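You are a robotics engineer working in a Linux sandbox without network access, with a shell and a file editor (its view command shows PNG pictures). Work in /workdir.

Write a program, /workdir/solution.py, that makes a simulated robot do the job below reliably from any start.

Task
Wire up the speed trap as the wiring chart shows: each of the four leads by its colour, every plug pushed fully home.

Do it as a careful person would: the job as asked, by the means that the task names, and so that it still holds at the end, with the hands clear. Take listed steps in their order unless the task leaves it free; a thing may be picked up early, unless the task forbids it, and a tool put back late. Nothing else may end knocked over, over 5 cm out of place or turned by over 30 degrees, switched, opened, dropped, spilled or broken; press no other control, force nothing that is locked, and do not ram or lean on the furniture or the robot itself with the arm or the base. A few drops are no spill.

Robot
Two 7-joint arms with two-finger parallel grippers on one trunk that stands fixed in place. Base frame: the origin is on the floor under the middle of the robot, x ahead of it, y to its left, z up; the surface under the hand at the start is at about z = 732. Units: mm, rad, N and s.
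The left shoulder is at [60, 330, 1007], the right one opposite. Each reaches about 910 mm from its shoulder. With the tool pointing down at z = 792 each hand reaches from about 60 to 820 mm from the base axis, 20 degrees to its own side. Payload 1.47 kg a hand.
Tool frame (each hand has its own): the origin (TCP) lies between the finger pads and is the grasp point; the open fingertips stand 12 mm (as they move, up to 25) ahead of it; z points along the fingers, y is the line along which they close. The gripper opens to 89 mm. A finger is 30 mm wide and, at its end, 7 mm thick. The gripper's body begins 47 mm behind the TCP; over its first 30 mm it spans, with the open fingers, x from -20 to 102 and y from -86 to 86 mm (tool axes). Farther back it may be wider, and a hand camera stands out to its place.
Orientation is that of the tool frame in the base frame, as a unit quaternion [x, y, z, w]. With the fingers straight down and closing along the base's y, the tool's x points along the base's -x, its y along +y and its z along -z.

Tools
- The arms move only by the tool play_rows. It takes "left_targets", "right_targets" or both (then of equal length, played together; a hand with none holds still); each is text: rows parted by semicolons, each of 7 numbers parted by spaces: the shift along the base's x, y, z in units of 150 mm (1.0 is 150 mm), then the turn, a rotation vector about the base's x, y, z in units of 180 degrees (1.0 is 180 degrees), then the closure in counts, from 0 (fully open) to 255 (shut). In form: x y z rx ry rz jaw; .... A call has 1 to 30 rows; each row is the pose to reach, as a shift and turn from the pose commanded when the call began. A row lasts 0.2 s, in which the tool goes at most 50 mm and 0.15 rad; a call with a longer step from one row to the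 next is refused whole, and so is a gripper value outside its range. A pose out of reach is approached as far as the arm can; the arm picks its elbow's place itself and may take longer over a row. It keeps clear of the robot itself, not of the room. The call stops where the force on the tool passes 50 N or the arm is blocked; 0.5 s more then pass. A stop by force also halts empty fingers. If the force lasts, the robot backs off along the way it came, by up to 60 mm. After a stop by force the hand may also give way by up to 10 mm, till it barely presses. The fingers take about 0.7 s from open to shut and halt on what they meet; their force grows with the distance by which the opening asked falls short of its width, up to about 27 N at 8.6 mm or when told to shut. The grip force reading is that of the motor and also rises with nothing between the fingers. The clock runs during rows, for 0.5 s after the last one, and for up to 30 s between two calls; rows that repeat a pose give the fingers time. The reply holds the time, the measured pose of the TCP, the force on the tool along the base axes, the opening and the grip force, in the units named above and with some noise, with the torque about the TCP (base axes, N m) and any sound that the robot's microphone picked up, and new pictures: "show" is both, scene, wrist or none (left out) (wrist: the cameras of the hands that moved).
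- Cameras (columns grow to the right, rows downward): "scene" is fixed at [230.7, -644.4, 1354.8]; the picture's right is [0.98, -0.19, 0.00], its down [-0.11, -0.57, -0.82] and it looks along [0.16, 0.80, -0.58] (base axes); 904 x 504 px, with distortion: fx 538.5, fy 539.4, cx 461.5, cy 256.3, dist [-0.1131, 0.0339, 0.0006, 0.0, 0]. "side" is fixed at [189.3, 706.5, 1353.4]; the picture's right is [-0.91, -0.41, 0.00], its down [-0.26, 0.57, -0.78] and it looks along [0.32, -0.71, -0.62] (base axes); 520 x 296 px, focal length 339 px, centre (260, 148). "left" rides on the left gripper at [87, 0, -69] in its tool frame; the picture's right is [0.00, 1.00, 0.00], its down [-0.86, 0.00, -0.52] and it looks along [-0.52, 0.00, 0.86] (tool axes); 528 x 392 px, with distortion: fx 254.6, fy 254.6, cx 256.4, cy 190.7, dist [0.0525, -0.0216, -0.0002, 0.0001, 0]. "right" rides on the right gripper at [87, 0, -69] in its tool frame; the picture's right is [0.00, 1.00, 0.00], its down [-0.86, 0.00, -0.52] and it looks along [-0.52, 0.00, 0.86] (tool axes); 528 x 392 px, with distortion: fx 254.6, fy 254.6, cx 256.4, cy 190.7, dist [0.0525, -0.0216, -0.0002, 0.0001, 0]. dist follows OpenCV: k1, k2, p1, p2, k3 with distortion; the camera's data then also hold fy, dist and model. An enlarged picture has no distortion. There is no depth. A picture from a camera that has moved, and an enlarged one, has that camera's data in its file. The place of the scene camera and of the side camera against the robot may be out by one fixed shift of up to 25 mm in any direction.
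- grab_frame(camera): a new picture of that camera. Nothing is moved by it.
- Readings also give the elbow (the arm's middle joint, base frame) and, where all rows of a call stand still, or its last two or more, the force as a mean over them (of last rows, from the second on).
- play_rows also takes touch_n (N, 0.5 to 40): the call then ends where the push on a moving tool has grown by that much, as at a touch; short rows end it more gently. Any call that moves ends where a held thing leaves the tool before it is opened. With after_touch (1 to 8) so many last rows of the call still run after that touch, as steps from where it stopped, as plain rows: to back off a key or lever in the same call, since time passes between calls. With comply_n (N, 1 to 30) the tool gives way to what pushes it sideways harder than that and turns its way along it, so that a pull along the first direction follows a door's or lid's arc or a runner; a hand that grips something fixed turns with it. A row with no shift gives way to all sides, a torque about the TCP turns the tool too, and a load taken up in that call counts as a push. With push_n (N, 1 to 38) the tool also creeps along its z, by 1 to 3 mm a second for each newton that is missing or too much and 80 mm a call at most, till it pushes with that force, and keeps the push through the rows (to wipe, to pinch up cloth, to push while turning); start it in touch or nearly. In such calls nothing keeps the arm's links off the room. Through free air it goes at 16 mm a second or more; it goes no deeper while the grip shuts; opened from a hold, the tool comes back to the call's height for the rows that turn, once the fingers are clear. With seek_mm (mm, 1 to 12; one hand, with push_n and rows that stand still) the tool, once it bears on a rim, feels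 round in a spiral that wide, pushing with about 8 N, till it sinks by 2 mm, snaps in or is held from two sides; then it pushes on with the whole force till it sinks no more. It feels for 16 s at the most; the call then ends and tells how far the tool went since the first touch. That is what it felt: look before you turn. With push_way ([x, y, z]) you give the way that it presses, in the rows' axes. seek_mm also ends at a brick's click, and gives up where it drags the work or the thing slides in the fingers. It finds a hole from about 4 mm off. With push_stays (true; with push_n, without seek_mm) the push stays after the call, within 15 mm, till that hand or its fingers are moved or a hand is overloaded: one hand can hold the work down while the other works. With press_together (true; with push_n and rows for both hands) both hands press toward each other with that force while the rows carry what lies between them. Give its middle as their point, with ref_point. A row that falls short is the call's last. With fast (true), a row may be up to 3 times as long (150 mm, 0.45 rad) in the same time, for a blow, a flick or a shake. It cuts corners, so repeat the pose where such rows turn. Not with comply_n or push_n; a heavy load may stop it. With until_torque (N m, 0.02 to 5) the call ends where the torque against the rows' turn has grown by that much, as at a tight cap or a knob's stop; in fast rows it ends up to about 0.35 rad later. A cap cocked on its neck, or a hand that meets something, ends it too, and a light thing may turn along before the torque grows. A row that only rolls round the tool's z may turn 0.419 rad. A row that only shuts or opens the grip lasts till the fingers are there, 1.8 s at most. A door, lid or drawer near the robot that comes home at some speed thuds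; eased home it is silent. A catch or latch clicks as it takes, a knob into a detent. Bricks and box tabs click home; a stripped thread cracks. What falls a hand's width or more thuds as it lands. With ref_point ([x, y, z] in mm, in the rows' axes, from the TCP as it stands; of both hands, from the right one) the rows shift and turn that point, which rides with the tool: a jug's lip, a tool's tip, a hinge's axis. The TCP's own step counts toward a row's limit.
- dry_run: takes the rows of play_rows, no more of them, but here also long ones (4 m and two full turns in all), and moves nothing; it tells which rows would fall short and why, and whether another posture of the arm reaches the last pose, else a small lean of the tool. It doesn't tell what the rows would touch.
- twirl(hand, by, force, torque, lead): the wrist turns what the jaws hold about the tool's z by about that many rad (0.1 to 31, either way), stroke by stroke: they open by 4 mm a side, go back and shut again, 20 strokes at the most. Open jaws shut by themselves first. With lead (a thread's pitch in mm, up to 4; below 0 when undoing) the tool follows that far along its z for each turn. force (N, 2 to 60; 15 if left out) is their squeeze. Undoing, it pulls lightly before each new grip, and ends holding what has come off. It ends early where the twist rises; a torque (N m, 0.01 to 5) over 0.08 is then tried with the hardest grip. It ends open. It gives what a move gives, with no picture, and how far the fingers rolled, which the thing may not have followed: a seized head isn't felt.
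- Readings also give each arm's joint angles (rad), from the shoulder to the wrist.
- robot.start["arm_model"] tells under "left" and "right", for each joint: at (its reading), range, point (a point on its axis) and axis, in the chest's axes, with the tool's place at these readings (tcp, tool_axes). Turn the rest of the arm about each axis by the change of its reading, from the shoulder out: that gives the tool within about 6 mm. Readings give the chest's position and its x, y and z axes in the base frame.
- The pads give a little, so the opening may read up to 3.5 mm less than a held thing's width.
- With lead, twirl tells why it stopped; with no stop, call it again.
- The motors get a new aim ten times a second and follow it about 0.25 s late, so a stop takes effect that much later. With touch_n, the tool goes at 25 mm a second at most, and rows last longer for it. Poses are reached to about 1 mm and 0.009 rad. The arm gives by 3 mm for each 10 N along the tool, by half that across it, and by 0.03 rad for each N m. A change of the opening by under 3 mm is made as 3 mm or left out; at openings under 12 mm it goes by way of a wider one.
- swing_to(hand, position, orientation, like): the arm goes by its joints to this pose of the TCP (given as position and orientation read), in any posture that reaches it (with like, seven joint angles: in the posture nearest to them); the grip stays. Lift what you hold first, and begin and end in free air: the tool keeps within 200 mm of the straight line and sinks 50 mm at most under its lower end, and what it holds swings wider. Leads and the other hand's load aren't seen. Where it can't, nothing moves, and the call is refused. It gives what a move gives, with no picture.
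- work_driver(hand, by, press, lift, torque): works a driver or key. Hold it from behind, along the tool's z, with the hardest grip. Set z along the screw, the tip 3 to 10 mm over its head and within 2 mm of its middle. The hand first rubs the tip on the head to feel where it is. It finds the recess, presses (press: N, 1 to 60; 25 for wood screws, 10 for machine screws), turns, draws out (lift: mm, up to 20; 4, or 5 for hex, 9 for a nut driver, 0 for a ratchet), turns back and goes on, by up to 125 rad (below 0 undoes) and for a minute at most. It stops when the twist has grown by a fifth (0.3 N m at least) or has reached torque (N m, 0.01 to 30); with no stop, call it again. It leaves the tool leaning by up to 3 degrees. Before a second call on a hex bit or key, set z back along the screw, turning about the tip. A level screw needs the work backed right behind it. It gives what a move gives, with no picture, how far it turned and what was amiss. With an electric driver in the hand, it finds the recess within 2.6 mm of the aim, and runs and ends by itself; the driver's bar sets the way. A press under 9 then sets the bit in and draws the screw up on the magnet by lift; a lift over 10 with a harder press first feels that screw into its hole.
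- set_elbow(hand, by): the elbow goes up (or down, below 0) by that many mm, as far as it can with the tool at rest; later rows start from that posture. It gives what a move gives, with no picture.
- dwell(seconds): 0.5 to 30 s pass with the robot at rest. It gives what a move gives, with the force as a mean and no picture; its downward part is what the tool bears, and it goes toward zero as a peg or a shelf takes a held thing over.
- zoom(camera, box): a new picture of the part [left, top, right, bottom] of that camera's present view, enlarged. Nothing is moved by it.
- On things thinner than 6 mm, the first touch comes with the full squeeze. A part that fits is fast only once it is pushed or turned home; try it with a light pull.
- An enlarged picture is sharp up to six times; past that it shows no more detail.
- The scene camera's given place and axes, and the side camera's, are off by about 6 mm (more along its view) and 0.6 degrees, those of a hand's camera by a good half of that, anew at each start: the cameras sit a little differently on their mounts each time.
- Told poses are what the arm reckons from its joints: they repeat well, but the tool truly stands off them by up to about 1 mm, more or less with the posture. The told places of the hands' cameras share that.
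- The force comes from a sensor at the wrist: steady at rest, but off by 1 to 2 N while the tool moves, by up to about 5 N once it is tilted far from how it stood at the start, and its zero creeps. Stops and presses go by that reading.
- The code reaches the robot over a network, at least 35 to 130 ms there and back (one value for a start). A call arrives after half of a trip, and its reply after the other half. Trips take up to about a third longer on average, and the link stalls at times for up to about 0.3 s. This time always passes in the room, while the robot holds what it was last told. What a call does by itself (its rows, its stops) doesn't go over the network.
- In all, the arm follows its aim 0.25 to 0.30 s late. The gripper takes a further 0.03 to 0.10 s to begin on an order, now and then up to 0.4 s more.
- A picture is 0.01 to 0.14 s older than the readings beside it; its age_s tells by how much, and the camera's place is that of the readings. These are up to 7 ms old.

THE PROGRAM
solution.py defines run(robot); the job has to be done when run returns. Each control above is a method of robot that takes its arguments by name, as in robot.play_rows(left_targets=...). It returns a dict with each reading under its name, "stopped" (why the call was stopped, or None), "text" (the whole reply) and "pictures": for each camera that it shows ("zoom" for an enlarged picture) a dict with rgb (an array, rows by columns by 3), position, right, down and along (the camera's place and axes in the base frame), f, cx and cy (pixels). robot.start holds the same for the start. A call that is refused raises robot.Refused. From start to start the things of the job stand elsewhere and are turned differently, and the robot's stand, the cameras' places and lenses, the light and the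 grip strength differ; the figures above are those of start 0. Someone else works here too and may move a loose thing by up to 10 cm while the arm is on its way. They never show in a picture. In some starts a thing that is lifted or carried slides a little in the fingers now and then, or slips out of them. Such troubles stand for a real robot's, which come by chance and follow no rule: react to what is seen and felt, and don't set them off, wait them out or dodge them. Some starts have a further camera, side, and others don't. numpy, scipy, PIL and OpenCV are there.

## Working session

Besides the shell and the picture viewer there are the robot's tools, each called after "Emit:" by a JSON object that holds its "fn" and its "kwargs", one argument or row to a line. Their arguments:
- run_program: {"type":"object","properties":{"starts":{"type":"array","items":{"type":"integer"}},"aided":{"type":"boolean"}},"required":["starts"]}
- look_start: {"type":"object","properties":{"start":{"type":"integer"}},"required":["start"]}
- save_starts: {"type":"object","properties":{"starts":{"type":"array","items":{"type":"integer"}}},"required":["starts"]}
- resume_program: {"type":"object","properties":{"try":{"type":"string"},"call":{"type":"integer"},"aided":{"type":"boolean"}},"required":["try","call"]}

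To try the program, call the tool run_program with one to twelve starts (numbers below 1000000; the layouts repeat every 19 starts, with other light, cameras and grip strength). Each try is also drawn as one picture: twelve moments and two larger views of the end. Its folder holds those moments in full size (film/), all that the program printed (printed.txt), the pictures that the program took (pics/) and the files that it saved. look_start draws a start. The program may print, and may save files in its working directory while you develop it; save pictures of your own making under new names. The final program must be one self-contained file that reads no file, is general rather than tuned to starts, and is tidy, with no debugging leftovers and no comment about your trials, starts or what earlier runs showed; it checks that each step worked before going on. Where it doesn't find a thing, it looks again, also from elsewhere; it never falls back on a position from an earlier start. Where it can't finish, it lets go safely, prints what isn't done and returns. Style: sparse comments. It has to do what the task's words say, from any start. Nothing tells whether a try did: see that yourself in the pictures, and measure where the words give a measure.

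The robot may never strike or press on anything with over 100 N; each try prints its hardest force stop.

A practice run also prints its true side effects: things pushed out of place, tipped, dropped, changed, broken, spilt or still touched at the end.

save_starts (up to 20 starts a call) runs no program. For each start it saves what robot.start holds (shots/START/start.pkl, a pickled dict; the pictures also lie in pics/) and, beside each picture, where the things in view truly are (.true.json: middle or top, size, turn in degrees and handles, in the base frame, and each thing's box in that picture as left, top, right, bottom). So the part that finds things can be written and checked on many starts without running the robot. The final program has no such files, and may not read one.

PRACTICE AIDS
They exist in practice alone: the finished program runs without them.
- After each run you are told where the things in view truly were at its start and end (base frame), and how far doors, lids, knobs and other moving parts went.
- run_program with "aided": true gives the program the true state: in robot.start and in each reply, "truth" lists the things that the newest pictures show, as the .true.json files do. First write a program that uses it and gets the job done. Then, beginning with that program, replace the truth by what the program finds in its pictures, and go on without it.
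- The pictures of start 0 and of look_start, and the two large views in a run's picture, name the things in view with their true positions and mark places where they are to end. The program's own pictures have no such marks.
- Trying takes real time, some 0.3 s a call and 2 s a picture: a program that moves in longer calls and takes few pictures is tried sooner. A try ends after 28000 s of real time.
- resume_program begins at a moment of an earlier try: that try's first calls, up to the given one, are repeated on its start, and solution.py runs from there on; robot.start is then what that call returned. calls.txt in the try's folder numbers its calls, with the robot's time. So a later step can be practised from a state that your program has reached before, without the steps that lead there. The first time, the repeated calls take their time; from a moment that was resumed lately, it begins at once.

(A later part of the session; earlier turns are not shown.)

```bash
cd /workdir && cat src/b_panel.py src/d_room.py
```

```text
# The units' frame has its origin on the table under the timer's middle socket, x into the units
# and y along their row.
SOCKETS = {"battery OUT": 158, "timer POWER": 84, "timer SYNC": 42, "timer START": 0, "timer STOP": -42,
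           "timer COIL": -84, "trap COIL": -165, "trap GATE A": -240, "trap GATE B": -320}
ROW = np.array(list(SOCKETS.values()), float)
SOCKET_HEIGHT = 36.0
HOLES = corners([0], ROW, [SOCKET_HEIGHT])
RING = 8.6


def rough_panel(views):
    """The purple timer's lower front edge, or None."""
    points = []
    for view in views:
        h, s, v = cv2.split(cv2.cvtColor(cv2.GaussianBlur(view.rgb, (3, 3), 0), cv2.COLOR_RGB2HSV))
        mask = ((h > 128) & (h < 160) & (s > 70) & (v > 25)).astype(np.uint8)
        mask = cv2.morphologyEx(mask, cv2.MORPH_OPEN, np.ones((3, 3), np.uint8))
        _, labels, stats, _ = cv2.connectedComponentsWithStats(mask)
        rows, columns = np.nonzero((stats[labels, 4] > 400) & (labels > 0))
        if len(rows):
            points.append(view.on_level(np.c_[columns, rows], SURFACE))
    if not points:
        return None
    points = np.vstack(points)
    best = None
    for yaw in np.radians(np.arange(-25, 26)):
        depth, along, _ = (points @ rz(yaw)).T
        front = np.percentile(depth, 0.2)
        edge = along[depth < front + 6]
        if best is None or len(edge) > best[0]:
            best = len(edge), yaw, front, np.percentile(edge, [1, 99])
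    _, yaw, front, ends = best
    if not 150 < ends[1] - ends[0] < 260:
        return None
    return Frame(rz(yaw) @ [front, ends.mean(), SURFACE], yaw)


def fit_ring(view, centre, panel):
    """The middle of a socket's white ring near centre, or None."""
    grey = view.rgb.min(-1).astype(np.float32)
    angles = np.linspace(0, 2 * np.pi, 48, endpoint=False)
    radii = np.arange(5.8, 11.5, 0.1)
    basis = np.c_[np.ones(48), np.cos(angles), np.sin(angles)]
    spokes = basis[:, 1:] @ panel.axes[:, 1:].T
    k = np.arange(48)
    for _ in range(3):
        profile = view.sample(grey, centre + spokes[:, None] * radii[None, :, None])
        profile = ndi.gaussian_filter1d(profile, 3, axis=1)
        i = profile[:, 8:-8].argmax(1) + 8
        inner, peak, outer = profile[k, i - 1], profile[k, i], profile[k, i + 1]
        radius = radii[i] + 0.1 * np.clip(0.5 * (inner - outer) / np.minimum(inner - 2 * peak + outer, -1e-6), -1, 1)
        contrast = peak - np.maximum(profile[:, :10].min(1), profile[:, -10:].min(1))
        seen = contrast > max(5, 0.4 * np.median(contrast))
        if seen.sum() < 30:
            return None
        weight = seen * 1.0
        for _ in range(5):
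            circle = np.linalg.lstsq(basis * weight[:, None], radius * weight, rcond=None)[0]
            error = radius - basis @ circle
            weight = seen / np.hypot(1, error / 0.2)
        centre = centre + panel.axes[:, 1:] @ circle[1:]
    if (seen & (abs(error) < 0.45)).sum() < 38 or abs(circle[0] - RING) > 1:
        return None
    return centre


def find_rings(view, panel):
    """{socket number: pixel} for the socket rings in a view."""
    cell = 0.5
    ys, zs = np.arange(ROW[-1] - 60, ROW[0] + 60, cell), np.arange(0, 72, cell)
    y, z = np.meshgrid(ys, zs)
    face = view.sample(view.rgb, panel.base(np.stack([0 * y, y, z], -1))).min(-1)
    r = np.hypot(*np.mgrid[-24:25, -24:25]) * cell
    parts = [np.exp(-0.5 * ((r - RING) / 0.7) ** 2), (r > 4.8) & (r < 6.6), (r > 10.4) & (r < 11.9)]
    pattern = sum(w * p / p.sum() for w, p in zip((1, -0.7, -0.3), parts)).astype(np.float32)
    score = np.pad(cv2.matchTemplate(np.log(face.astype(np.float32) + 15), pattern, cv2.TM_CCOEFF_NORMED), 24)
    rings = {}
    for i, j in np.argwhere((score == ndi.maximum_filter(score, 30)) & (score > 0.35)):
        number = int(np.argmin(abs(ROW - ys[j])))
        centre = fit_ring(view, panel.base([0, ys[j], zs[i]]), panel)
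        if centre is not None and abs(ROW[number] - ys[j]) < 19:
            rings[number] = view.project(centre)
    return rings


def adjust(views, panel, floor=None):
    """Fits the camera's mounting error and the sockets' places to all views of their rings.

    floor is the table's height, if the hand has felt it.
    """
    seen = [(view, number, view.rays(uv) @ view.axes)
            for view in views for number, uv in find_rings(view, panel).items()]
    if len(seen) < 14 or len({id(s[0]) for s in seen}) < 4 or len({s[1] for s in seen}) < 6:
        return None
    at = np.array([s[0].told_at for s in seen])
    axes = np.array([s[0].told_axes for s in seen])
    numbers = np.array([s[1] for s in seen])
    rays = np.array([s[2] for s in seen])

    def unpack(x):
        fitted = Frame(panel.origin + x[6:9], panel.yaw + x[9] / 100)
        return np.r_[x[:3], x[3:6] / 100], fitted, fitted.base(HOLES) + x[10:].reshape(-1, 3)

    def misses(x):
        fix, _, sockets = unpack(x)
        c = (np.einsum("nji,nj->ni", axes, sockets[numbers] - at) - fix[:3]) @ turn(fix[3:])
        return c - rays * (c * rays).sum(1, keepdims=True)

    def residuals(x):
        m = misses(x).ravel() / 0.25
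        felt = 0 if floor is None else (panel.origin[2] + x[8] - floor) / 0.15
        return np.r_[m / (1 + (m / 3) ** 2) ** 0.25, x[:3] / [3, 3, 5], x[3:6] / 0.5, x[6:10] / 50, x[10:] / 0.4, felt]

    x = least_squares(residuals, np.zeros(10 + 3 * len(ROW))).x
    dbg("adjust", len(seen), np.bincount(numbers), np.round(x[:10], 2), np.median(np.linalg.norm(misses(x), axis=1)))  #DBG
    if np.median(np.linalg.norm(misses(x), axis=1)) > 0.6:
        return None
    return unpack(x)


def fit_hand(hand, panel, fix=np.zeros(6), floor=None):
    """Sets the hand's camera fix, frame and sockets from its views of the sockets; tells whether they sufficed."""
    result = adjust([View(picture, fix=fix) for picture in hand.socket_views], panel, floor)
    if result:
        hand.fix, hand.frame, sockets = result
        hand.sockets = dict(zip(SOCKETS, hand.frame.local(sockets)))
    return bool(result)


def calibrate(hand, panel):
    """Looks at the sockets from several sides, and from further ones if need be."""
    s = hand.side
    middle = 40 if s > 0 else -170
    looks = [(0, 230, 0, 0.6), (70 * s, 190, 0, 0.8), (-70 * s, 200, 0.55 * s, 0.55), (-140 * s, 210, 0, 0.6),
             (0, 230, 0, 0.15), (40 * s, 200, -0.4 * s, 0.55)]
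    spare = [(-60, 190, 0, 0.9), (60, 190, 0.3 * s, 0.9), (0, 260, -0.2 * s, 0.9), (-100 * s, 190, 0.3 * s, 0.7)]
    for batch in (looks, spare):
        for along, distance, yaw, tilt in batch:
            hand.go(*aim(panel.base([0, middle + along, SOCKET_HEIGHT]), distance,
                         rz(panel.yaw + yaw) @ ry(-tilt) @ DOWN), hold=2, opening=89)
            hand.socket_views.append(hand.look().picture)
        if fit_hand(hand, panel):
            return
    raise Trouble(f"the {hand.name} camera doesn't find the sockets")


GRIP_BACK = 23.0  # from the TCP to the held plug's shoulder
GRIP_DEPTH = 19.5  # from the TCP to the held plug's axis
GRIP_OPENING = 20.0
TIPS = 25.0
KEEP_IN = (-255, -5, -465, 200)  # where on the table a lead may be slid to
SHIFTS = np.array([length * rz(angle)[:, 0] for length in (15, 28, 42, 58, 75, 95, 120)
                   for angle in np.radians(np.arange(0, 360, 15))])
LENGTHS = np.linalg.norm(SHIFTS, axis=1)
NOTHING = np.array([[1e3, 0, 0, 0]])
SHOULDER = np.array([60.0, 330.0])
SPAN = (230.0, 715.0)  # how near to its shoulder and how far from it a hand can work on the table

# A way to move a plug to a better place: lifted, or (with no opening) slid under the shut fingertips.
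Shift = namedtuple("Shift", "cost hand at axes opening path")


def gripper_points(opening):
    """Points all over the gripper's outside, in the tool frame."""
    tip, half, knuckle = tips(opening), opening / 2, 53 + 0.38 * opening
    slices = [(t, -16, 16, half + thick) for t, thick in ((0, 7), (11, 7), (13, 13), (29, 13), (45, 15))]
    slices += [(t, -18, 18, np.interp(t, [45, 66], [half + 15, knuckle])) for t in (52, 59, 66)]
    slices += [(73, -20, 35, knuckle), (85, -20, 35, knuckle), (97, -20, 35, 52), (107, -55, 35, 35), (88, 35, 102, 25)]
    return np.vstack([corners(np.linspace(x0, x1, 3), np.linspace(-y, y, 5), [tip - t]) for t, x0, x1, y in slices])


def unit_room(at, axes, opening):
    """The gap between the gripper and the units, for one or many places of the TCP."""
    points = np.asarray(at)[..., None, None, :] + (gripper_points(opening) @ axes.T)[:, None]
    low, high = np.c_[UNITS[:, [0, 2]], np.full(len(UNITS), -100)], UNITS[:, [1, 3, 4]]
    return box_gap(np.maximum(low - points, points - high)).min((-1, -2))


def box_gap(outside):
    return np.linalg.norm(np.maximum(outside, 0), axis=-1) + np.minimum(outside.max(-1), 0)


def finger_room(at, axes, opening, balls):
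    """The gap between balls and fingers that come straight down, for one or many places of the TCP."""
    p = (balls[..., :3] - np.asarray(at)[..., None, :]) @ axes
    above = tips(opening) - p[..., 2]
    outer = opening / 2 + np.interp(above, [11, 13, 45, 66], [7, 13, 15, 53])
    return (box_gap(np.stack([abs(p[..., 0]) - 16, abs(p[..., 1]) - outer, -above], -1)) - balls[..., 3]).min(-1)


def arm_room(hand, at):
    """How far places lie inside the span of a hand."""
    radius = np.linalg.norm(hand.frame.base(at)[..., :2] - SHOULDER * [1, hand.side], axis=-1)
    return np.minimum(radius - SPAN[0], SPAN[1] - radius)


def twist(hand, yaw):
    """A heading as a turn of the hand toward its own side."""
    return (hand.side * yaw + 1.0) % (2 * np.pi) - 1.0


def along_line(hand, way, least):
    """The upright tool axes that lie along a line, with the hand's twist at least that."""
    return rz(hand.side * ((hand.side * heading(way) - least) % np.pi + least)) @ DOWN


def grip_pose(plug, pitch=0.0):
    """The tool pose that grips a plug from above."""
    axes = rz(heading(plug.way)) @ ry(-pitch) @ DOWN
    return plug.point(-13.0) + axes @ [GRIP_BACK - 13, 0, -GRIP_DEPTH], axes


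def press_pose(point, upright):
    """A tool pose whose shut fingertips press on a cable there, or None if the units leave no room."""
    for lean, aside in ((0, 0), (0, -6), (0.1, -6)):
        axes = ry(-lean) @ upright
        at = at_height(point, 3.0) + aside * X - TIPS * axes[:, 2]
        if unit_room(at, axes, 0) > 3:
            return at, axes
    return None


def behind_loop(at, socket, loops):
    """Whether a finished loop stands between places and the socket, so that the cable would hook it."""
    at = np.asarray(at)[..., None, :]
    return ((abs(loops[:, 0] - at[..., 0]) < 8) & ((loops[:, 1] - at[..., 1]) * (loops[:, 1] - socket[1]) < 0)).any(-1)


def inside_bounds(points):
    return ((points[..., 0] > KEEP_IN[0]) & (points[..., 0] < KEEP_IN[1])
            & (points[..., 1] > KEEP_IN[2]) & (points[..., 1] < KEEP_IN[3]))


class End:
    """A loose plug of a lead, its socket and what is in its way."""

    def __init__(self, lead, k, socket, leads, hands):
        self.lead, self.socket, self.hands = lead, socket, hands
        self.seen = lead.plugs[k] is not None
        self.plug = lead.plugs[k] or lead.guess()
        self.cable = lead.cable_from(k)
        self.hole = HOLES[list(SOCKETS).index(socket)]
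        self.at, self.axes = grip_pose(self.plug)
        self.way, self.side = -self.axes[:, 0], self.axes[:, 1]
        self.takers = [h for h in hands if twist(h, heading(self.way)) <= np.pi + 0.05]
        others = [other for other in leads if other is not lead]
        self.near = np.vstack([other.balls() for other in others] + [lead.balls(k), NOTHING])
        self.balls = np.vstack([other.balls() for other in others] + [lead.balls(k, 45), NOTHING])
        self.fixed = np.vstack([other.balls() for other in others if other.homed == 2] + [NOTHING])
        self.loops = np.vstack([other.cable for other in others if other.homed == 2 and CABLE[other.colour] < 300]
                               + [NOTHING[:, :3]])
        offset = self.balls[:, :3] - self.plug.shoulder
        crossing = (abs(offset @ self.way + 20) < 32) & (abs(offset @ self.side) < 3 + self.balls[:, 3])
        above = self.balls[:, 2] - self.plug.point(-13.0)[2]
        self.under, self.over, self.arch = (ndi.maximum_filter1d(crossing & (low < above) & (above <= high), 21)
                                            for low, high in ((-99, 1), (1, 12), (12, 99)))

    def rooms(self, at, balls):
        """The room to spare for taking the plug with the TCP there: to units, reach, other leads and loops."""
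        span = np.max([np.minimum(arm_room(h, at), arm_room(h, self.hole) + 60) for h in self.takers], axis=0)
        return np.array([unit_room(at, self.axes, GRIP_OPENING) - 3, 0.7 * span,
                         finger_room(at, self.axes, GRIP_OPENING, balls) - 1.5,
                         np.where(behind_loop(at, self.hole, self.loops), -10, 99)])

    def ready(self):
        return self.seen and self.rooms(self.at, self.near).min() > 0

    def folds(self):
        """Whether plugging this end in first would fold the lead back over itself."""
        inward = np.sign(self.cable[-1, 1] - self.cable[0, 1])
        return not self.lead.homed and inward * (self.hole[1] - self.at[1]) > 150

    def tangent(self, i):
        return unit((self.cable[i - 3] - self.cable[i + 3]) * [1, 1, 0])

    def outlook(self, moved, lifted, urge, cleared=False):
        """The cost of the plug's place after each of these moves; with urge, bolder moves are cheaper."""
        balls = np.tile(self.balls, (len(moved), 1, 1))
        balls[:, self.over, :3] += np.outer(moved @ self.side, self.side)[:, None]
        if not lifted:
            balls[:, self.under & ~self.over, :3] += moved[:, None]
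        balls[..., 3] -= 50 * cleared
        middles = self.plug.point(-13.0) + moved
        return (3 * np.maximum(12 - self.rooms(self.at + moved, balls), 0).sum(0)
                + 1e3 * ~inside_bounds(middles + 24 * self.way) + 0.25 * np.maximum(-190 - middles[:, 0], 0)
                + 0.04 * urge * np.linalg.norm(middles[:, :2] - [-130, self.hole[1]], axis=1)
                + np.maximum(12 * min(urge, 4) - np.linalg.norm(moved, axis=1), 0))

    def tether(self, i, tangent):
        """The shifts of cable point i that neither tug at a homed plug nor push the lead off the table."""
        places, far, along = self.cable[i] + SHIFTS, self.cable[-1], SHIFTS @ tangent
        if self.lead.homed:
            free = np.linalg.norm(places - far, axis=1) < CABLE[self.lead.colour] - 3 * i - 20
        else:
            free = inside_bounds(far + np.outer(0.7 * np.minimum(along, 0) - 45, tangent)) | (along > -8)
        return free & inside_bounds(places)

    def lifts(self, urge):
        """Ways to take the plug, or the cable near it, and lay it down elsewhere."""
        outlook = self.outlook(SHIFTS, True, urge) + 0.08 * LENGTHS + 12 * self.arch.any()
        holds = [(self.plug.point(-back), self.way, 0, GRIP_OPENING, 4 + 0.2 * abs(back - 15))
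                 for back in (-4.0, 4.0, 13.0, 23.0, 32.0) if self.seen]
        holds += [(self.cable[i], self.tangent(i), i, 14.0, 7 + 0.3 * i) for i in (5, 9, 14, 20) if i < len(self.cable) - 4]
        tall = self.balls[(self.balls[:, 2] > 5.5) | (self.balls[:, 3] != CABLE_RADIUS)]
        for point, tangent, i, opening, cost in holds:
            at = at_height(point, max(point[2], RADIUS) + GRIP_DEPTH)
            places = at_height(at, RADIUS + GRIP_DEPTH) + SHIFTS
            for hand in self.hands:
                axes = along_line(hand, tangent, -0.35)
                free = finger_room(at, axes, opening, self.balls)
                perched = i == 0 and finger_room(at, axes, opening, tall) > 1
                if unit_room(at, axes, opening) < 3 or arm_room(hand, at) < 0 or not (free > 1 or perched):
                    continue
                fine = (self.tether(i, tangent) & (unit_room(places, axes, opening) > 4) & (arm_room(hand, places) > 0)
                        & (finger_room(places, axes, opening, self.balls) > 2))
                costs = outlook + cost + 1e3 * ~fine + (2 * max(4 - free, 0) if free > 1 else 22)
                n = costs.argmin()
                yield Shift(costs[n], hand, at, axes, opening, [places[n] - at])

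    def slides(self, urge):
        """Ways to press on the cable with shut fingertips and slide the plug along."""
        low = self.balls[:, 2] < 13
        high = np.vstack([self.balls[~low], NOTHING])
        for i in (4, 7, 11, 15, 20, 26, 33, 41, 50, 60, 72):
            if i > len(self.cable) - 5 or self.cable[i, 2] > 24:
                continue
            tangent = self.tangent(i)
            along, across = SHIFTS @ tangent, SHIFTS @ np.cross(UP, tangent)
            slack = ramp(i, 15, 40)
            forward = np.minimum(along, 0) + np.maximum(along, 0) * (1 - slack) - (np.hypot(across, 70) - 70) * slack
            sideways = across * np.interp(i, [8, 25, 45], [1.0, 0.7, 0])
            moved = np.outer(forward, self.way) + np.outer(sideways, self.side)

            # What the plug sweeps sideways is shoved on a little further and left there.
            swept = self.plug.point(-13.0) + moved[:, None] * np.linspace(0.15, 1, 8)[:, None]
            offset = self.balls[:, :3] - swept[:, :, None]
            shoved = ((abs(offset @ self.way + 6) < 24) & (abs(offset @ self.side) < 6 + self.balls[:, 3])).any(1)
            movable = low & ~self.under & ~self.over
            shoved &= movable & (abs(sideways) > 10)[:, None]
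            costs = (self.outlook(moved, False, urge, ndi.maximum_filter1d(shoved, 13, axis=1) & movable)
                     + 0.12 * LENGTHS + 0.15 * i + 0.1 * np.maximum(along, 0) + 20 * shoved.any(1)
                     + 1e3 * ~self.tether(i, tangent))
            for hand in self.hands:
                for extra, line in ((0, X), (2, np.cross(UP, tangent)), (5, tangent)):
                    pose = press_pose(self.cable[i], along_line(hand, line, -0.8))
                    if pose is None or finger_room(*pose, 0, high) < 1:
                        continue
                    at, axes = pose
                    extra += 4 * np.clip(3 - finger_room(at, axes, 0, self.balls), 0, 8)
                    for n in np.argsort(costs)[:12]:
                        path = [SHIFTS[n] + 25 * np.sign(sideways[n]) * self.side] * int(shoved[n].any()) + [SHIFTS[n]]
                        places = at + np.vstack([np.outer(np.linspace(0, 1, 12), p) for p in path])
                        if (inside_bounds(places[11]) and arm_room(hand, places).min() > 0
                                and unit_room(places, axes, 0).min() > 3 and finger_room(places, axes, 0, high).min() > -3):
                            tugs = finger_room(places, axes, 0, self.fixed).min() < 0
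                            yield Shift(costs[n] + extra + 40 * tugs, hand, at, axes, 0, path)
                            break
```

```bash
cd /workdir && cat src/c_leads.py; cat sm.py
```

```text
COLOURS = ("black", "red", "blue", "yellow")
LAYERS = COLOURS + ("metal", "dark")
PIN = {"black": 10.0, "red": 10.0, "blue": 14.0, "yellow": 14.0}
CABLE = {"black": 270.0, "red": 270.0, "blue": 432.0, "yellow": 416.0}
BODY, RADIUS, TAIL = 28.0, 6.0, 38.0  # lengths count back from the plug's shoulder
CABLE_RADIUS = 2.0

# The units as boxes in their frame: x from, x to, y from, y to, top.
UNITS = np.array([[0, 100, 124, 192, 71], [0, 122, -107, 107, 96], [0, 72, -356, -125, 67],
                  [8, 64, -352, -130, 118]], float)
FIELD = (-300, 0, -560, 250)
CELL = 2.0
LEVELS = np.arange(2.0, 72.0, 3.0)


def excess(image, width, hidden=None):
    """How far each pixel stands above its surroundings, for things narrower than width pixels."""
    shrink = max(1, int(width / 17))
    disc = cv2.getStructuringElement(cv2.MORPH_ELLIPSE, (int(width / shrink) | 1,) * 2)
    small = cv2.GaussianBlur(image, (0, 0), 0.7 * shrink)[::shrink, ::shrink]
    if hidden is not None:
        hidden = hidden[::shrink, ::shrink]
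        floor = np.where(hidden, -9, cv2.erode(np.where(hidden, 9, small).astype(np.float32), disc))
    else:
        floor = cv2.erode(small, disc)
    return image - cv2.resize(cv2.dilate(floor.astype(np.float32), disc), image.shape[::-1])


def colour_scores(view, distance):
    """How much each pixel looks like a lead of each colour or a pin, and how dark it is; NaN where it is hidden."""
    mm = view.f[0] / distance
    fingers = view.fingers()
    units = fingers | view.shade([corners((x0 - 1, x1), (y0, y1), (0, top)) for x0, x1, y0, y1, top in UNITS])
    logs = np.log(cv2.GaussianBlur(view.rgb.astype(np.float32), (0, 0), 0.6) + 10)
    neutral = (np.ptp(logs, axis=2) < 0.25) & ~units
    if neutral.sum() > 1000:
        logs -= np.median(logs[neutral] - logs[neutral].mean(1, keepdims=True), axis=0)
    r, g, b = logs.transpose(2, 0, 1)
    red = ramp(r - g, 0.25, 0.65) * ramp(r - 2 * g + b, 0.1, 0.35)
    yellow = ramp(g - b - 1.2 * (r - g), 0.04, 0.12 + 0.35 * ramp(-g, -5.5, -5.3)) * ramp(r - b, 0.1, 0.25)
    glare = cv2.morphologyEx(yellow, cv2.MORPH_CLOSE, np.ones((int(8 * mm) | 1,) * 2, np.uint8))
    yellow = np.where(view.rgb[..., :2].min(2) > 243, glare, yellow)
    blue = ramp(excess(b - r, 24 * mm), 0.1, 0.45) * ramp(b - r, 0.2, 0.55) * ramp(g - r, 0.03, 0.18)
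    dark, chroma = -logs.max(2), np.ptp(logs, axis=2)
    contact = cv2.GaussianBlur(np.maximum(np.maximum(red, yellow), blue), (0, 0), 3 * mm)
    black = ramp(0.8 * excess(dark, 24 * mm, units) + 0.7 * excess(dark, 9 * mm, units) - 0.5 * contact, 0.15, 0.55)
    black *= 1 - ramp(chroma, 0.18, 0.35)
    metal = ramp(excess(logs.min(2), 10 * mm, units), 0.08, 0.35) * (1 - ramp(chroma, 0.25, 0.5))
    scores = np.dstack([black, red, blue, yellow, metal, dark]).astype(np.float32)
    scores[fingers] = np.nan
    scores[units, 0] = scores[units, 4] = scores[units, 5] = np.nan
    return scores


class Plug:
    """A plug by its shoulder (where the pin begins) and the way that the pin points."""

    def __init__(self, colour, shoulder, way, score=0.0):
        self.colour, self.shoulder, self.way, self.score = colour, np.array(shoulder, float), unit(way), score

    def point(self, s):
        return self.shoulder + np.multiply.outer(s, self.way)

    def outline(self, eye):
        """Points on the silhouette as seen from eye, and their outward normals."""
        sight = unit(self.point(-13.0) - eye)
        across = unit(np.cross(self.way, sight))
        away = np.cross(across, self.way)
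        body, taper = np.linspace(-BODY + 2, -2, 9), np.linspace(-TAIL + 1.5, -BODY - 2.5, 4)
        radii = np.r_[np.full(9, RADIUS), np.interp(taper, [-TAIL, -BODY], [2.9, 4.4])]
        middle = self.point(np.r_[body, taper])
        points = [middle + side * radii[:, None] * across for side in (1, -1)]
        normals = [np.tile(side * across, (13, 1)) for side in (1, -1)]
        forward = unit(self.way - sight * (self.way @ sight))
        lean = np.sign(self.way @ sight) * np.sign(away @ sight)
        for s, end, offsets in ((-0.2, 1, (-4.6, -3.8, 3.8, 4.6)), (-BODY + 0.2, -1, (-5.1, 5.1))):
            y = np.array(offsets)[:, None]
            rim = y * across - end * lean * np.sqrt(5.8 ** 2 - y ** 2) * away
            tangent = np.cross(self.way, rim)
            normal = unit(np.cross(tangent, sight))
            points.append(self.point(s) + rim)
            normals.append(normal * np.sign(normal @ forward * end)[:, None])
        return np.vstack(points), np.vstack(normals)


class Seen:
    """Several views of the place around middle, with their colour scores."""

    def __init__(self, views, middle):
        self.views = views
        self.scores = [colour_scores(v, (middle - v.at) @ v.axes[:, 2]) for v in views]
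        self.layers = [dict(zip(LAYERS, cv2.split(s))) for s in self.scores]

    def volume(self):
        """Colour scores of the cells over the table (level, x, y, colour), as all views that see them agree."""
        shape = int((FIELD[1] - FIELD[0]) / CELL), int((FIELD[3] - FIELD[2]) / CELL)
        total = np.zeros((len(LEVELS), *shape, 4), np.float32)
        count = np.zeros_like(total)
        for view, score in zip(self.views, self.scores):
            valid = np.isfinite(score[..., :4]).astype(np.float32)
            score = np.nan_to_num(score[..., :4])
            evidence = np.log(np.maximum(score, 0.3 * score[..., 1:].max(-1, keepdims=True)) + 0.03) * valid
            lens = np.array([[view.f[0], 0, view.centre[0]], [0, view.f[1], view.centre[1]], [0, 0, 1]])
            for i, z in enumerate(LEVELS):
                plane = lens @ view.axes.T @ np.c_[Y * CELL, X * CELL, [FIELD[0], FIELD[2], z] - view.at]
                for into, image in ((total, evidence), (count, valid)):
                    into[i] += cv2.warpPerspective(image, plane, shape[::-1],
                                                   flags=cv2.INTER_LINEAR | cv2.WARP_INVERSE_MAP)
        return np.exp(total / np.maximum(count, 0.1)) * ramp(count, 1.0, 2.0)

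    def mean(self, layer, shoulders, ways, stations):
        """A layer's mean over the views at stations (along, across) of plugs at these poses."""
        values = []
        for view, layers in zip(self.views, self.layers):
            across = unit(np.cross(ways, shoulders - view.at))
            points = (shoulders[:, None] + stations[None, :, :1] * ways[:, None]
                      + stations[None, :, 1:] * across[:, None])
            values.append(view.sample(layers[layer], points, np.nan))
        known = np.isfinite(values)
        return np.where(known, values, 0).sum(0) / np.maximum(known.sum(0), 1)

    def likeness(self, colour, shoulders, ways):
        """How well plugs at these poses match the pictures: about 1 for a clear match."""
        stations = np.array([(s, y) for s in (-3, -8, -13, -18, -23) for y in (-4.2, 0, 4.2)]
                            + [(-29, -2), (-29, 2), (-33, 0), (-36, 0), (-41, 0)]
                            + [(s, y) for s in (-3, -10, -17, -24) for y in (-8.2, 8.2)]
                            + [(s, y) for s in (-32, -36) for y in (-6.2, 6.2)]
                            + [(s, y) for s in (5, 8) for y in (-4.5, 0, 4.5)])
        weights = np.r_[[0.65 / 15] * 15, [0.35 / 5] * 5, [-0.45 / 8] * 8, [-0.2 / 4] * 4, [-0.35 / 6] * 6]
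        score = self.mean(colour, shoulders, ways, stations) @ weights
        if colour == "black":
            pin = np.array([(3.0, 0), (5, 0), (7.5, 0), (-3, 0), (13, 0)])
            score += self.mean("metal", shoulders, ways, pin) @ [0.13, 0.13, 0.13, -0.1, -0.1]
        return score

    def refine(self, plug, level=None):
        """Fits a plug to its edges in the views; level, if given, is the height at which it lies."""
        steps = np.linspace(-1, 1, 41)
        layer = "dark" if plug.colour == "black" else plug.colour  # shadows blur the black score's edges
        for span in (3.0, 3.0, 1.8, 1.2):
            rows, targets, weights = [], [], []
            side = unit(np.cross(UP, plug.way))
            lift = np.cross(plug.way, side)
            middle = plug.point(-13.0)
            for view, layers in zip(self.views, self.layers):
                points, normals = plug.outline(view.at)
                profile = view.sample(layers[layer],
                                      points[:, None] + span * steps[None, :, None] * normals[:, None], np.nan)
                known = np.isfinite(profile).all(1)
                fall = -ndi.gaussian_filter1d(np.nan_to_num(profile), 10 * 0.6 / span, axis=1, order=1) * 20 / span
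                best = (fall * (1 - 0.3 * steps ** 2)).argmax(1)
                strength = fall[np.arange(len(best)), best] * known * (best > 0) * (best < 40)
                arm = (points - middle) @ plug.way
                rows.append(np.c_[normals, arm * (normals @ side), arm * (normals @ lift)])
                targets.append(span * steps[best])
                weights.append(ramp(strength, 0.08, 0.3))
            rows, targets, weights = np.vstack(rows), np.concatenate(targets), np.concatenate(weights)
            rows = np.c_[rows, np.ones(len(rows))]
            prior = np.diag([0.05, 0.05, 0.3 if level is None else 5.0, 1.0, 4.0, 2.0])
            wish = prior @ [0, 0, 0 if level is None else level - middle[2], 0, -plug.way[2], 0]
            w = weights
            for _ in range(4):
                x = np.linalg.lstsq(np.vstack([rows * w[:, None], prior]), np.r_[targets * w, wish], rcond=None)[0]
                w = weights / np.hypot(1, (targets - rows @ x) / 0.4)
            way = unit(plug.way + x[3] * side + x[4] * lift)
            plug = Plug(plug.colour, middle + x[:3] + 13 * way, way)
        plug.score = float(self.likeness(plug.colour, plug.shoulder[None], plug.way[None])[0])
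        return plug

    def search(self, colour, around, spread, yaws, heights=(0.0,), slopes=(0.0,), step=2.0):
        """The best matching plug with its middle near a point."""
        grid = np.arange(-spread, spread + 0.1, step)
        x, y, z, yaw, slope = (a.ravel() for a in np.meshgrid(grid, grid, heights, yaws, slopes))
        ways = unit(np.c_[np.cos(yaw), np.sin(yaw), slope])
        shoulders = around + np.c_[x, y, z] + 13 * ways
        scores = np.concatenate([self.likeness(colour, shoulders[i:i + 20000], ways[i:i + 20000])
                                 for i in range(0, len(ways), 20000)])
        best = (scores - 0.1 * abs(slope)).argmax()
        return Plug(colour, shoulders[best], ways[best], float(scores[best]))

    def settle(self, plug):
        """A roughly placed plug, placed well."""
        middle = plug.point(-13.0)
        heights = np.unique(np.maximum(np.array([-4, -2, 0, 2]), RADIUS - 2 - middle[2]))
        slopes = (0, -0.4, -0.8, 0.35) if middle[2] > 7.5 else (0,)
        plug = self.search(plug.colour, middle, 2, heading(plug.way) + np.radians([-8, -4, 0, 4, 8]), heights, slopes, 1)
        refined = self.refine(plug)
        if refined.score < plug.score * (0.55 if plug.colour == "black" else 0.88):
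            return plug
        refined.score = max(refined.score, plug.score)
        return refined


def cell_points(level, i, j):
    return np.stack([FIELD[0] + i * CELL, FIELD[2] + j * CELL, LEVELS[level]], -1)


def find_plugs(seen, volume, colour):
    """Plug-shaped things of a colour, best first."""
    thick = ndi.gaussian_filter(volume, (1.0, 2.0, 2.0), mode="nearest") * (1 - 0.002 * LEVELS[:, None, None])
    flat = thick.max(0)
    peaks = np.argwhere((flat == ndi.maximum_filter(flat, 7)) & (flat > 0.2))
    plugs = []
    for i, j in sorted(peaks, key=lambda p: -flat[tuple(p)])[:14]:
        around = cell_points(thick[:, i, j].argmax(), i, j)
        around[2] = max(around[2], RADIUS)
        plug = seen.search(colour, around, 9, np.radians(np.arange(0, 360, 12)), step=3)
        if plug.score > 0.25:
            plugs.append(seen.settle(plug))
    kept = []
    for plug in sorted(plugs, key=lambda p: -p.score):
        if plug.score > 0.4 and all(np.linalg.norm(plug.point(-13.0) - p.point(-13.0)) > 11.5 for p in kept):
            kept.append(plug)
    return kept


def run_lengths(points):
    return np.r_[0, np.cumsum(np.linalg.norm(np.diff(points, axis=0), axis=1))]


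class Tracer:
    """Cheapest ways along the cells of one colour."""

    def __init__(self, volume):
        self.volume = volume
        self.flat = ndi.gaussian_filter(volume.max(0), 0.6)
        cost = 1 + 14 * (1 - ramp(self.flat, 0.05, 0.8)) ** 2
        index = np.arange(cost.size).reshape(cost.shape)
        pairs = [(index[:-1], index[1:], 1), (index[:, :-1], index[:, 1:], 1),
                 (index[:-1, :-1], index[1:, 1:], 1.414), (index[:-1, 1:], index[1:, :-1], 1.414)]
        a, b = (np.concatenate([p[k].ravel() for p in pairs]) for k in (0, 1))
        length = np.concatenate([np.full(p[0].size, p[2] * CELL) for p in pairs])
        self.graph = coo_matrix((length * (cost.flat[a] + cost.flat[b]) / 2, (a, b)), (cost.size,) * 2).tocsr()
        self.trees = {}

    def node(self, point):
        x, y, _ = point
        cell = np.round([(x - FIELD[0]) / CELL, (y - FIELD[2]) / CELL]).astype(int)
        return np.ravel_multi_index(cell, self.flat.shape, mode="clip")

    def trace(self, start, end=None):
        """Points every 3 mm along the cable from start, and how clearly each is seen. With no end, as far as it goes."""
        first = self.node(start)
        if first not in self.trees:
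            self.trees[first] = dijkstra(self.graph, False, first, return_predecessors=True)
        cost, before = self.trees[first]
        if end is None:
            gain = np.zeros(cost.size)
            for n in np.argsort(cost)[1:np.count_nonzero(cost < 1200)]:
                gain[n] = gain[before[n]] + self.flat.flat[n] - 0.35
            nodes = [int(gain.argmax())]
        else:
            nodes = [self.node(end)]
        while before[nodes[-1]] >= 0:
            nodes.append(before[nodes[-1]])
        i, j = np.unravel_index(nodes[::-1], self.flat.shape)
        column = self.volume[:, i, j].T - 0.002 * LEVELS
        jump = 0.24 * np.subtract.outer(*[np.arange(len(LEVELS))] * 2) ** 2
        value, back = -0.01 * (LEVELS - start[2]) ** 2, []
        for here in column:
            options = value[None] - jump
            back.append(options.argmax(1))
            value = options.max(1) + here
        levels = [int(value.argmax())]
        for b in back[:0:-1]:
            levels.append(b[levels[-1]])
        points = cell_points(np.array(levels[::-1]), i, j)
        points = ndi.gaussian_filter1d(points, 1.5, axis=0, mode="nearest")
        run = run_lengths(points)
        at = np.linspace(0, run[-1], max(2, int(round(run[-1] / 3)) + 1))
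        return np.stack([np.interp(at, run, p) for p in points.T], -1), np.interp(at, run, self.flat[i, j])


class Lead:
    """A lead's cable, from the first of its plugs to the second; None stands for a plug that isn't seen.

    The first homed plugs are in their sockets.
    """

    def __init__(self, colour, plugs, tracer, homed):
        self.colour, self.plugs, self.homed = colour, list(plugs), homed
        first, second = plugs
        self.cable, clear = tracer.trace(first.point(-TAIL), second and second.point(-TAIL))
        surplus = run_lengths(self.cable)[-1] - CABLE[colour]
        if second:
            surplus = max(surplus, -45)  # a trace skips the loop where a cable crosses itself
        leaving = [unit(c[min(5, len(c) - 1)] - c[0]) @ -p.way
                   for p, c in zip(plugs, (self.cable, self.cable[::-1])) if p]
        self.score = (sum(min(p.score, 1.0) if p else 0.3 for p in plugs) + 2 * ramp(clear, 0.1, 0.5).mean()
                      - max(0, abs(surplus) - (12 if second else 45)) / 60
                      - sum(ramp(-np.array(leaving), -0.7, 0.3)))

    def cable_from(self, k):
        return self.cable[::-1] if k else self.cable

    def guess(self):
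        """Where the unseen plug may be: beyond the last of the cable that shows."""
        way = unit(self.cable[-1] - self.cable[max(-8, -len(self.cable))] + 1e-3 * Y)
        return Plug(self.colour, at_height(self.cable[-1] + TAIL * way, RADIUS), way * [1, 1, 0] + 1e-3 * Y)

    def balls(self, without=None, skip=12):
        """The lead as balls (x, y, z, radius); without: a plug to leave out with so many cable points."""
        cable = self.cable if without is None else self.cable_from(without)[skip:]
        balls = [np.c_[cable, np.full(len(cable), CABLE_RADIUS)]]
        for k, plug in enumerate(self.plugs):
            if plug and k != without:
                s = np.array([-36, -32, -28, -22, -18, -13, -8, -4, 3, 6, PIN[self.colour] - 2])
                balls.append(np.c_[plug.point(s), [3, 4, 4.5] + [RADIUS] * 5 + [2.5] * 3])
        return np.vstack(balls)


def find_lead(seen, volume, colour, home=()):
    """The best lead of a colour, given those of its plugs that are known to be in their sockets."""
    tracer = Tracer(volume)
    if len(home) == 2:
        return Lead(colour, home, tracer, len(home))
    loose = [p for p in find_plugs(seen, volume, colour)
             if all(np.linalg.norm(p.point(-13.0) - h.point(-13.0)) > 15 for h in home)][:6]
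    firsts = list(home) or loose[:4]
    pairs = [(a, b) for k, a in enumerate(firsts) for b in (loose if home else loose[k + 1:])]
    leads = [Lead(colour, pair, tracer, len(home)) for pair in pairs]
    for first in firsts[:2]:
        leads.append(Lead(colour, (first, None), tracer, len(home)))
        cable = leads[-1].cable
        end = np.searchsorted(run_lengths(cable), CABLE[colour] - 5)
        if run_lengths(cable)[-1] > CABLE[colour] - 25:
            way = unit((cable[end - 1] - cable[end - 8]) * [1, 1, 0])
            around = at_height(cable[end - 1] + 30 * way, max(RADIUS, cable[end - 1, 2]))
            second = seen.settle(seen.search(colour, around, 18, heading(way) + np.radians(np.arange(-40, 41, 10)), step=3))
            if second.score > 0.4:
                leads.append(Lead(colour, (first, second), tracer, len(home)))
    return max(leads, key=lambda lead: lead.score, default=None)
import sys,re
# compact log: python3 sm.py runs/NNN_startS ... 
for run in sys.argv[1:]:
    print('==',run); line=''
    for l in open(run+'/log.txt'):
        l=re.sub(r'\s+',' ',l.replace('np.float64','').rstrip()) if not l.startswith('    ') else ''
        m=re.match(r'saved d(\d+)_(survey|seats)',l)
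        if m:
            if line: print(line)
            line=str(int(m.group(1)))+' '
        elif re.match(r'(PLUG|SLIDE|LIFT|TROUBLE|RESEAT|FELT)',l): line+=l.replace('timer ','').replace('battery ','').replace('.0,',',').replace(', 0.0]',']').replace('. ',' ')+' ;'
        elif l.startswith(' close'): line+=' z'+l.split(']')[1].split()[-1]+' s'+l.split()[-1]
        elif l.startswith(' touch'): line+=' t'+l.split()[1]
        elif l.startswith((' contact',' pushed',' held')): line+=' '+l[1]+l.split(' ',2)[2][:60]
        elif l.startswith(' seat'): line+=' '+l.split('[')[1].replace(']',' |').replace('(','').replace(')','')+';'
    print(line)
```

```bash
cd /workdir && for s in 36 22 33 28; do echo == $s; grep -n -B32 "didn't go home" runs/019_start$s/log.txt | grep -E "contact|pushed|seek|felt|spiral|sank| F \[" | cut -c1-330 | head -14; done
```

```text
== 36
171-    r [-23.9  82.7  58. ] off [-2.   0.5 -0.3] 0.006 w 11.9 25.9 F [-15.90340517  -2.37733128   2.4       ] j7 -2.176  t 243.4 
172-     F [-15.9  -2.4   2.4] [-2.9 -0.8  2.3]
173-    r [-23.9  82.7  58.2] off [-1.9  0.5 -0.3] 0.005 w 11.9 26.2 F [-18.40340263  -2.3737674    2.2       ] j7 -2.18  t 244.2 
174-     F [-18.4  -2.4   2.2] [-2.8 -0.8  2.4]
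175-    r [-23.8  82.7  58.2] off [-1.8  0.5 -0.3] 0.003 w 11.9 25.8 F [-19.80382887  -2.67177132   2.5       ] j7 -2.183  t 244.9 
176-     F [-19.8  -2.7   2.5] [-2.6 -0.8  2.5]
177-    r [-23.6  82.6  58.4] off [-1.   0.7 -0.6] 0.003 w 11.9 26.3 F [-22.10539464  -3.76849143   3.5       ] j7 -2.185  t 245.7 
178-     F [-22.1  -3.8   3.5] [-1.6 -0.7  2.3]
179-    r [-22.6  82.5  58.4] off [-1.9  0.7 -0.6] 0.005 w 11.9 25.8 F [-22.60183025  -1.2677812    1.9       ] j7 -2.19  t 246.5 
180-     F [-22.6  -1.3   1.9] [-1.5 -0.8  2.3]
181-    r [-22.5  82.9  58.1] off [-0.9  0.4 -0.3] 0.002 w 11.9 25.8 F [-24.10311173  -2.16564196   2.2       ] j7 -2.194  t 247.3 
182-     F [-24.1  -2.2   2.2] [-0.4 -0.7  2.3]
183-    r [-21.4  82.8  58.1] off [-0.9  0.5 -0.4] 0.003 w 11.9 26.1 F [-24.40083054  -0.56521592   0.6       ] j7 -2.197  t 248.1 
184-     F [-24.4  -0.6   0.6] [ 0.7 -0.7  2.3]
== 22
138-    r [-24.6  83.8  57.3] off [-1.9  0.3 -0.1] 0.003 w 12.0 28.0 F [-7.70027492 -2.59918568  2.4       ] j7 -1.981  t 210.7 
139-     F [-7.7 -2.6  2.4] [-3.5 -0.2  1.4]
140-    r [-24.5  83.6  57.6] off [-1.9  0.5 -0.4] 0.003 w 12.0 28.1 F [-9.40028548 -2.6990059   2.8       ] j7 -1.984  t 211.6 
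141-     F [-9.4 -2.7  2.8] [-3.4 -0.2  1.4]
142-    r [-24.4  83.5  57.7] off [-1.7  0.4 -0.6] 0.007 w 12.0 27.8 F [-12.00033834  -3.19873094   2.5       ] j7 -1.99  t 212.4 
143-     F [-12.   -3.2   2.5] [-3.1 -0.4  1.3]
144-    r [-24.1  83.2  57.5] off [-1.8  0.5 -0.3] 0.003 w 12.0 28.2 F [-13.80021143  -1.99854059   2.4       ] j7 -1.995  t 213.3 
145-     F [-13.8  -2.    2.4] [-2.9 -0.6  1.4]
146-    r [-23.9  83.3  57.6] off [-1.8  0.4 -0.4] 0.003 w 12.0 27.5 F [-15.50020085  -1.89836081   2.7       ] j7 -1.997  t 214.1 
147-     F [-15.5  -1.9   2.7] [-2.7 -0.6  1.4]
148-    r [-23.7  83.3  57.6] off [-1.5  0.3 -0.4] 0.004 w 12.0 28.2 F [-18.10028543  -2.69808584   2.5       ] j7 -2.002  t 215.0 
149-     F [-18.1  -2.7   2.5] [-2.2 -0.7  1.5]
150-    r [-23.2  83.   57.7] off [-1.8  0.6 -0.3] 0.003 w 12.0 27.9 F [-19.900296    -2.79789549   2.7       ] j7 -2.005  t 215.8 
151-     F [-19.9  -2.8   2.7] [-2.  -0.7  1.6]
== 33
75-    l [-32.2 157.8  55.7] off [ 5.  -0.6  2. ] 0.065 w 12.5 28.1 F [-2.20027514 -0.29797536 -0.8       ] j7 -3.011 stopped in row 10 (left hand): it sank and bears again, or is held from two sides; the commanded pose is now t t 117.6 ['the left tool went since the first touch: [3.2, -0.5, 1.8]']
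76-  pushed [-4.2 -0.7  2.2] 0.07
77-    l [-25.2 157.1  57.6] off [-2.   0.1  0.2] 0.004 w 12.5 27.9 F [-6.59944506  0.60607329  2.5       ] j7 -3.011  t 118.4 
78-     F [-6.6  0.6  2.5] [-4.2 -0.7  2.3]
79-    l [-25.2 157.3  58.2] off [-1.9 -0.  -0.3] 0.004 w 12.5 27.5 F [-10.50036365  -0.39033737   4.3       ] j7 -3.012  t 119.2 
80-     F [-10.5  -0.4   4.3] [-4.1 -0.6  2.4]
81-    l [-25.1 157.2  58.7] off [-1.9 -0.  -0.7] 0.004 w 12.5 28.2 F [-11.699811     0.21076666   3.6       ] j7 -3.012  t 120.1 
82-     F [-11.7   0.2   3.6] [-4.  -0.7  2.5]
83-    l [-25.  157.2  58.6] off [-1.7  0.1 -0.5] 0.003 w 12.5 27.5 F [-14.50045398  -0.48665639   5.1       ] j7 -3.016  t 120.9 
84-     F [-14.5  -0.5   5.1] [-3.7 -0.6  2.6]
85-    l [-24.7 157.2  59. ] off [-1.7  0.1 -0.7] 0.008 w 12.5 28.0 F [-17.7003606   -0.38371168   5.4       ] j7 -3.016  t 121.7 
86-     F [-17.7  -0.4   5.4] [-3.4 -0.6  2.8]
87-    l [-24.4 157.2  59.3] off [-1.7  0.1 -0.7] 0.003 w 12.5 27.9 F [-19.49953163   0.51794436   4.4       ] j7 -3.016  t 122.5 
88-     F [-19.5   0.5   4.4] [-3.1 -0.6  3. ]
== 28
231-    r [ -26.1 -165.    56.4] off [-6.3  0.1 -0.8] 0.005 w 12.5 25.1 F [-0.50012637 -0.29978928  0.6       ] j7 -2.553 stopped in row 7 (right hand): the force on the tool changed by as much as was asked; the commanded pose now l t 342.2 
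232-  contact [-9.3  0.1  0.2]
233-    r [ -32.4 -164.9   55.5] off [ 3.9 -1.   2.2] 0.024 w 12.0 24.5 F [-8.29709164  6.90349697  5.8       ] j7 -2.597  t 359.6 ['the right tool went since the first touch: [2.4, -1.0, 2.1]']
234-  pushed [-5.4 -0.9  2.4] 0.02
235-    r [ -26.5 -164.9   58.7] off [-1.8 -0.9 -0.9] 0.005 w 12.0 25.0 F [-10.89763922   5.60459271   6.3       ] j7 -2.597  t 360.4 
236-     F [-10.9   5.6   6.3] [-5.2 -0.8  2.5]
237-    r [ -26.3 -164.8   58.8] off [-1.4 -0.9 -0.9] 0.004 w 12.0 24.9 F [-13.29822896   4.20560418   7.9       ] j7 -2.595  t 361.2 
238-     F [-13.3   4.2   7.9] [-4.6 -0.7  2.6]
239-    r [ -25.7 -164.8   58.9] off [-1.8 -0.9 -0.9] 0.004 w 12.0 24.3 F [-15.49856588   3.40653132   7.3       ] j7 -2.595  t 362.1 
240-     F [-15.5   3.4   7.3] [-4.4 -0.7  2.7]
241-    r [ -25.5 -164.9   59. ] off [-1.7 -0.6 -0.9] 0.006 w 12.0 25.2 F [-18.49919771   1.90779564   7.4       ] j7 -2.595  t 362.9 
242-     F [-18.5   1.9   7.4] [-4.1 -0.6  2.8]
243-    r [ -25.2 -165.2   59.1] off [-1.8 -0.2 -1.1] 0.006 w 12.0 25.0 F [-20.69961891   0.9087228    7.4       ] j7 -2.594  t 363.7 
244-     F [-20.7   0.9   7.4] [-3.9 -0.4  2.7]
```

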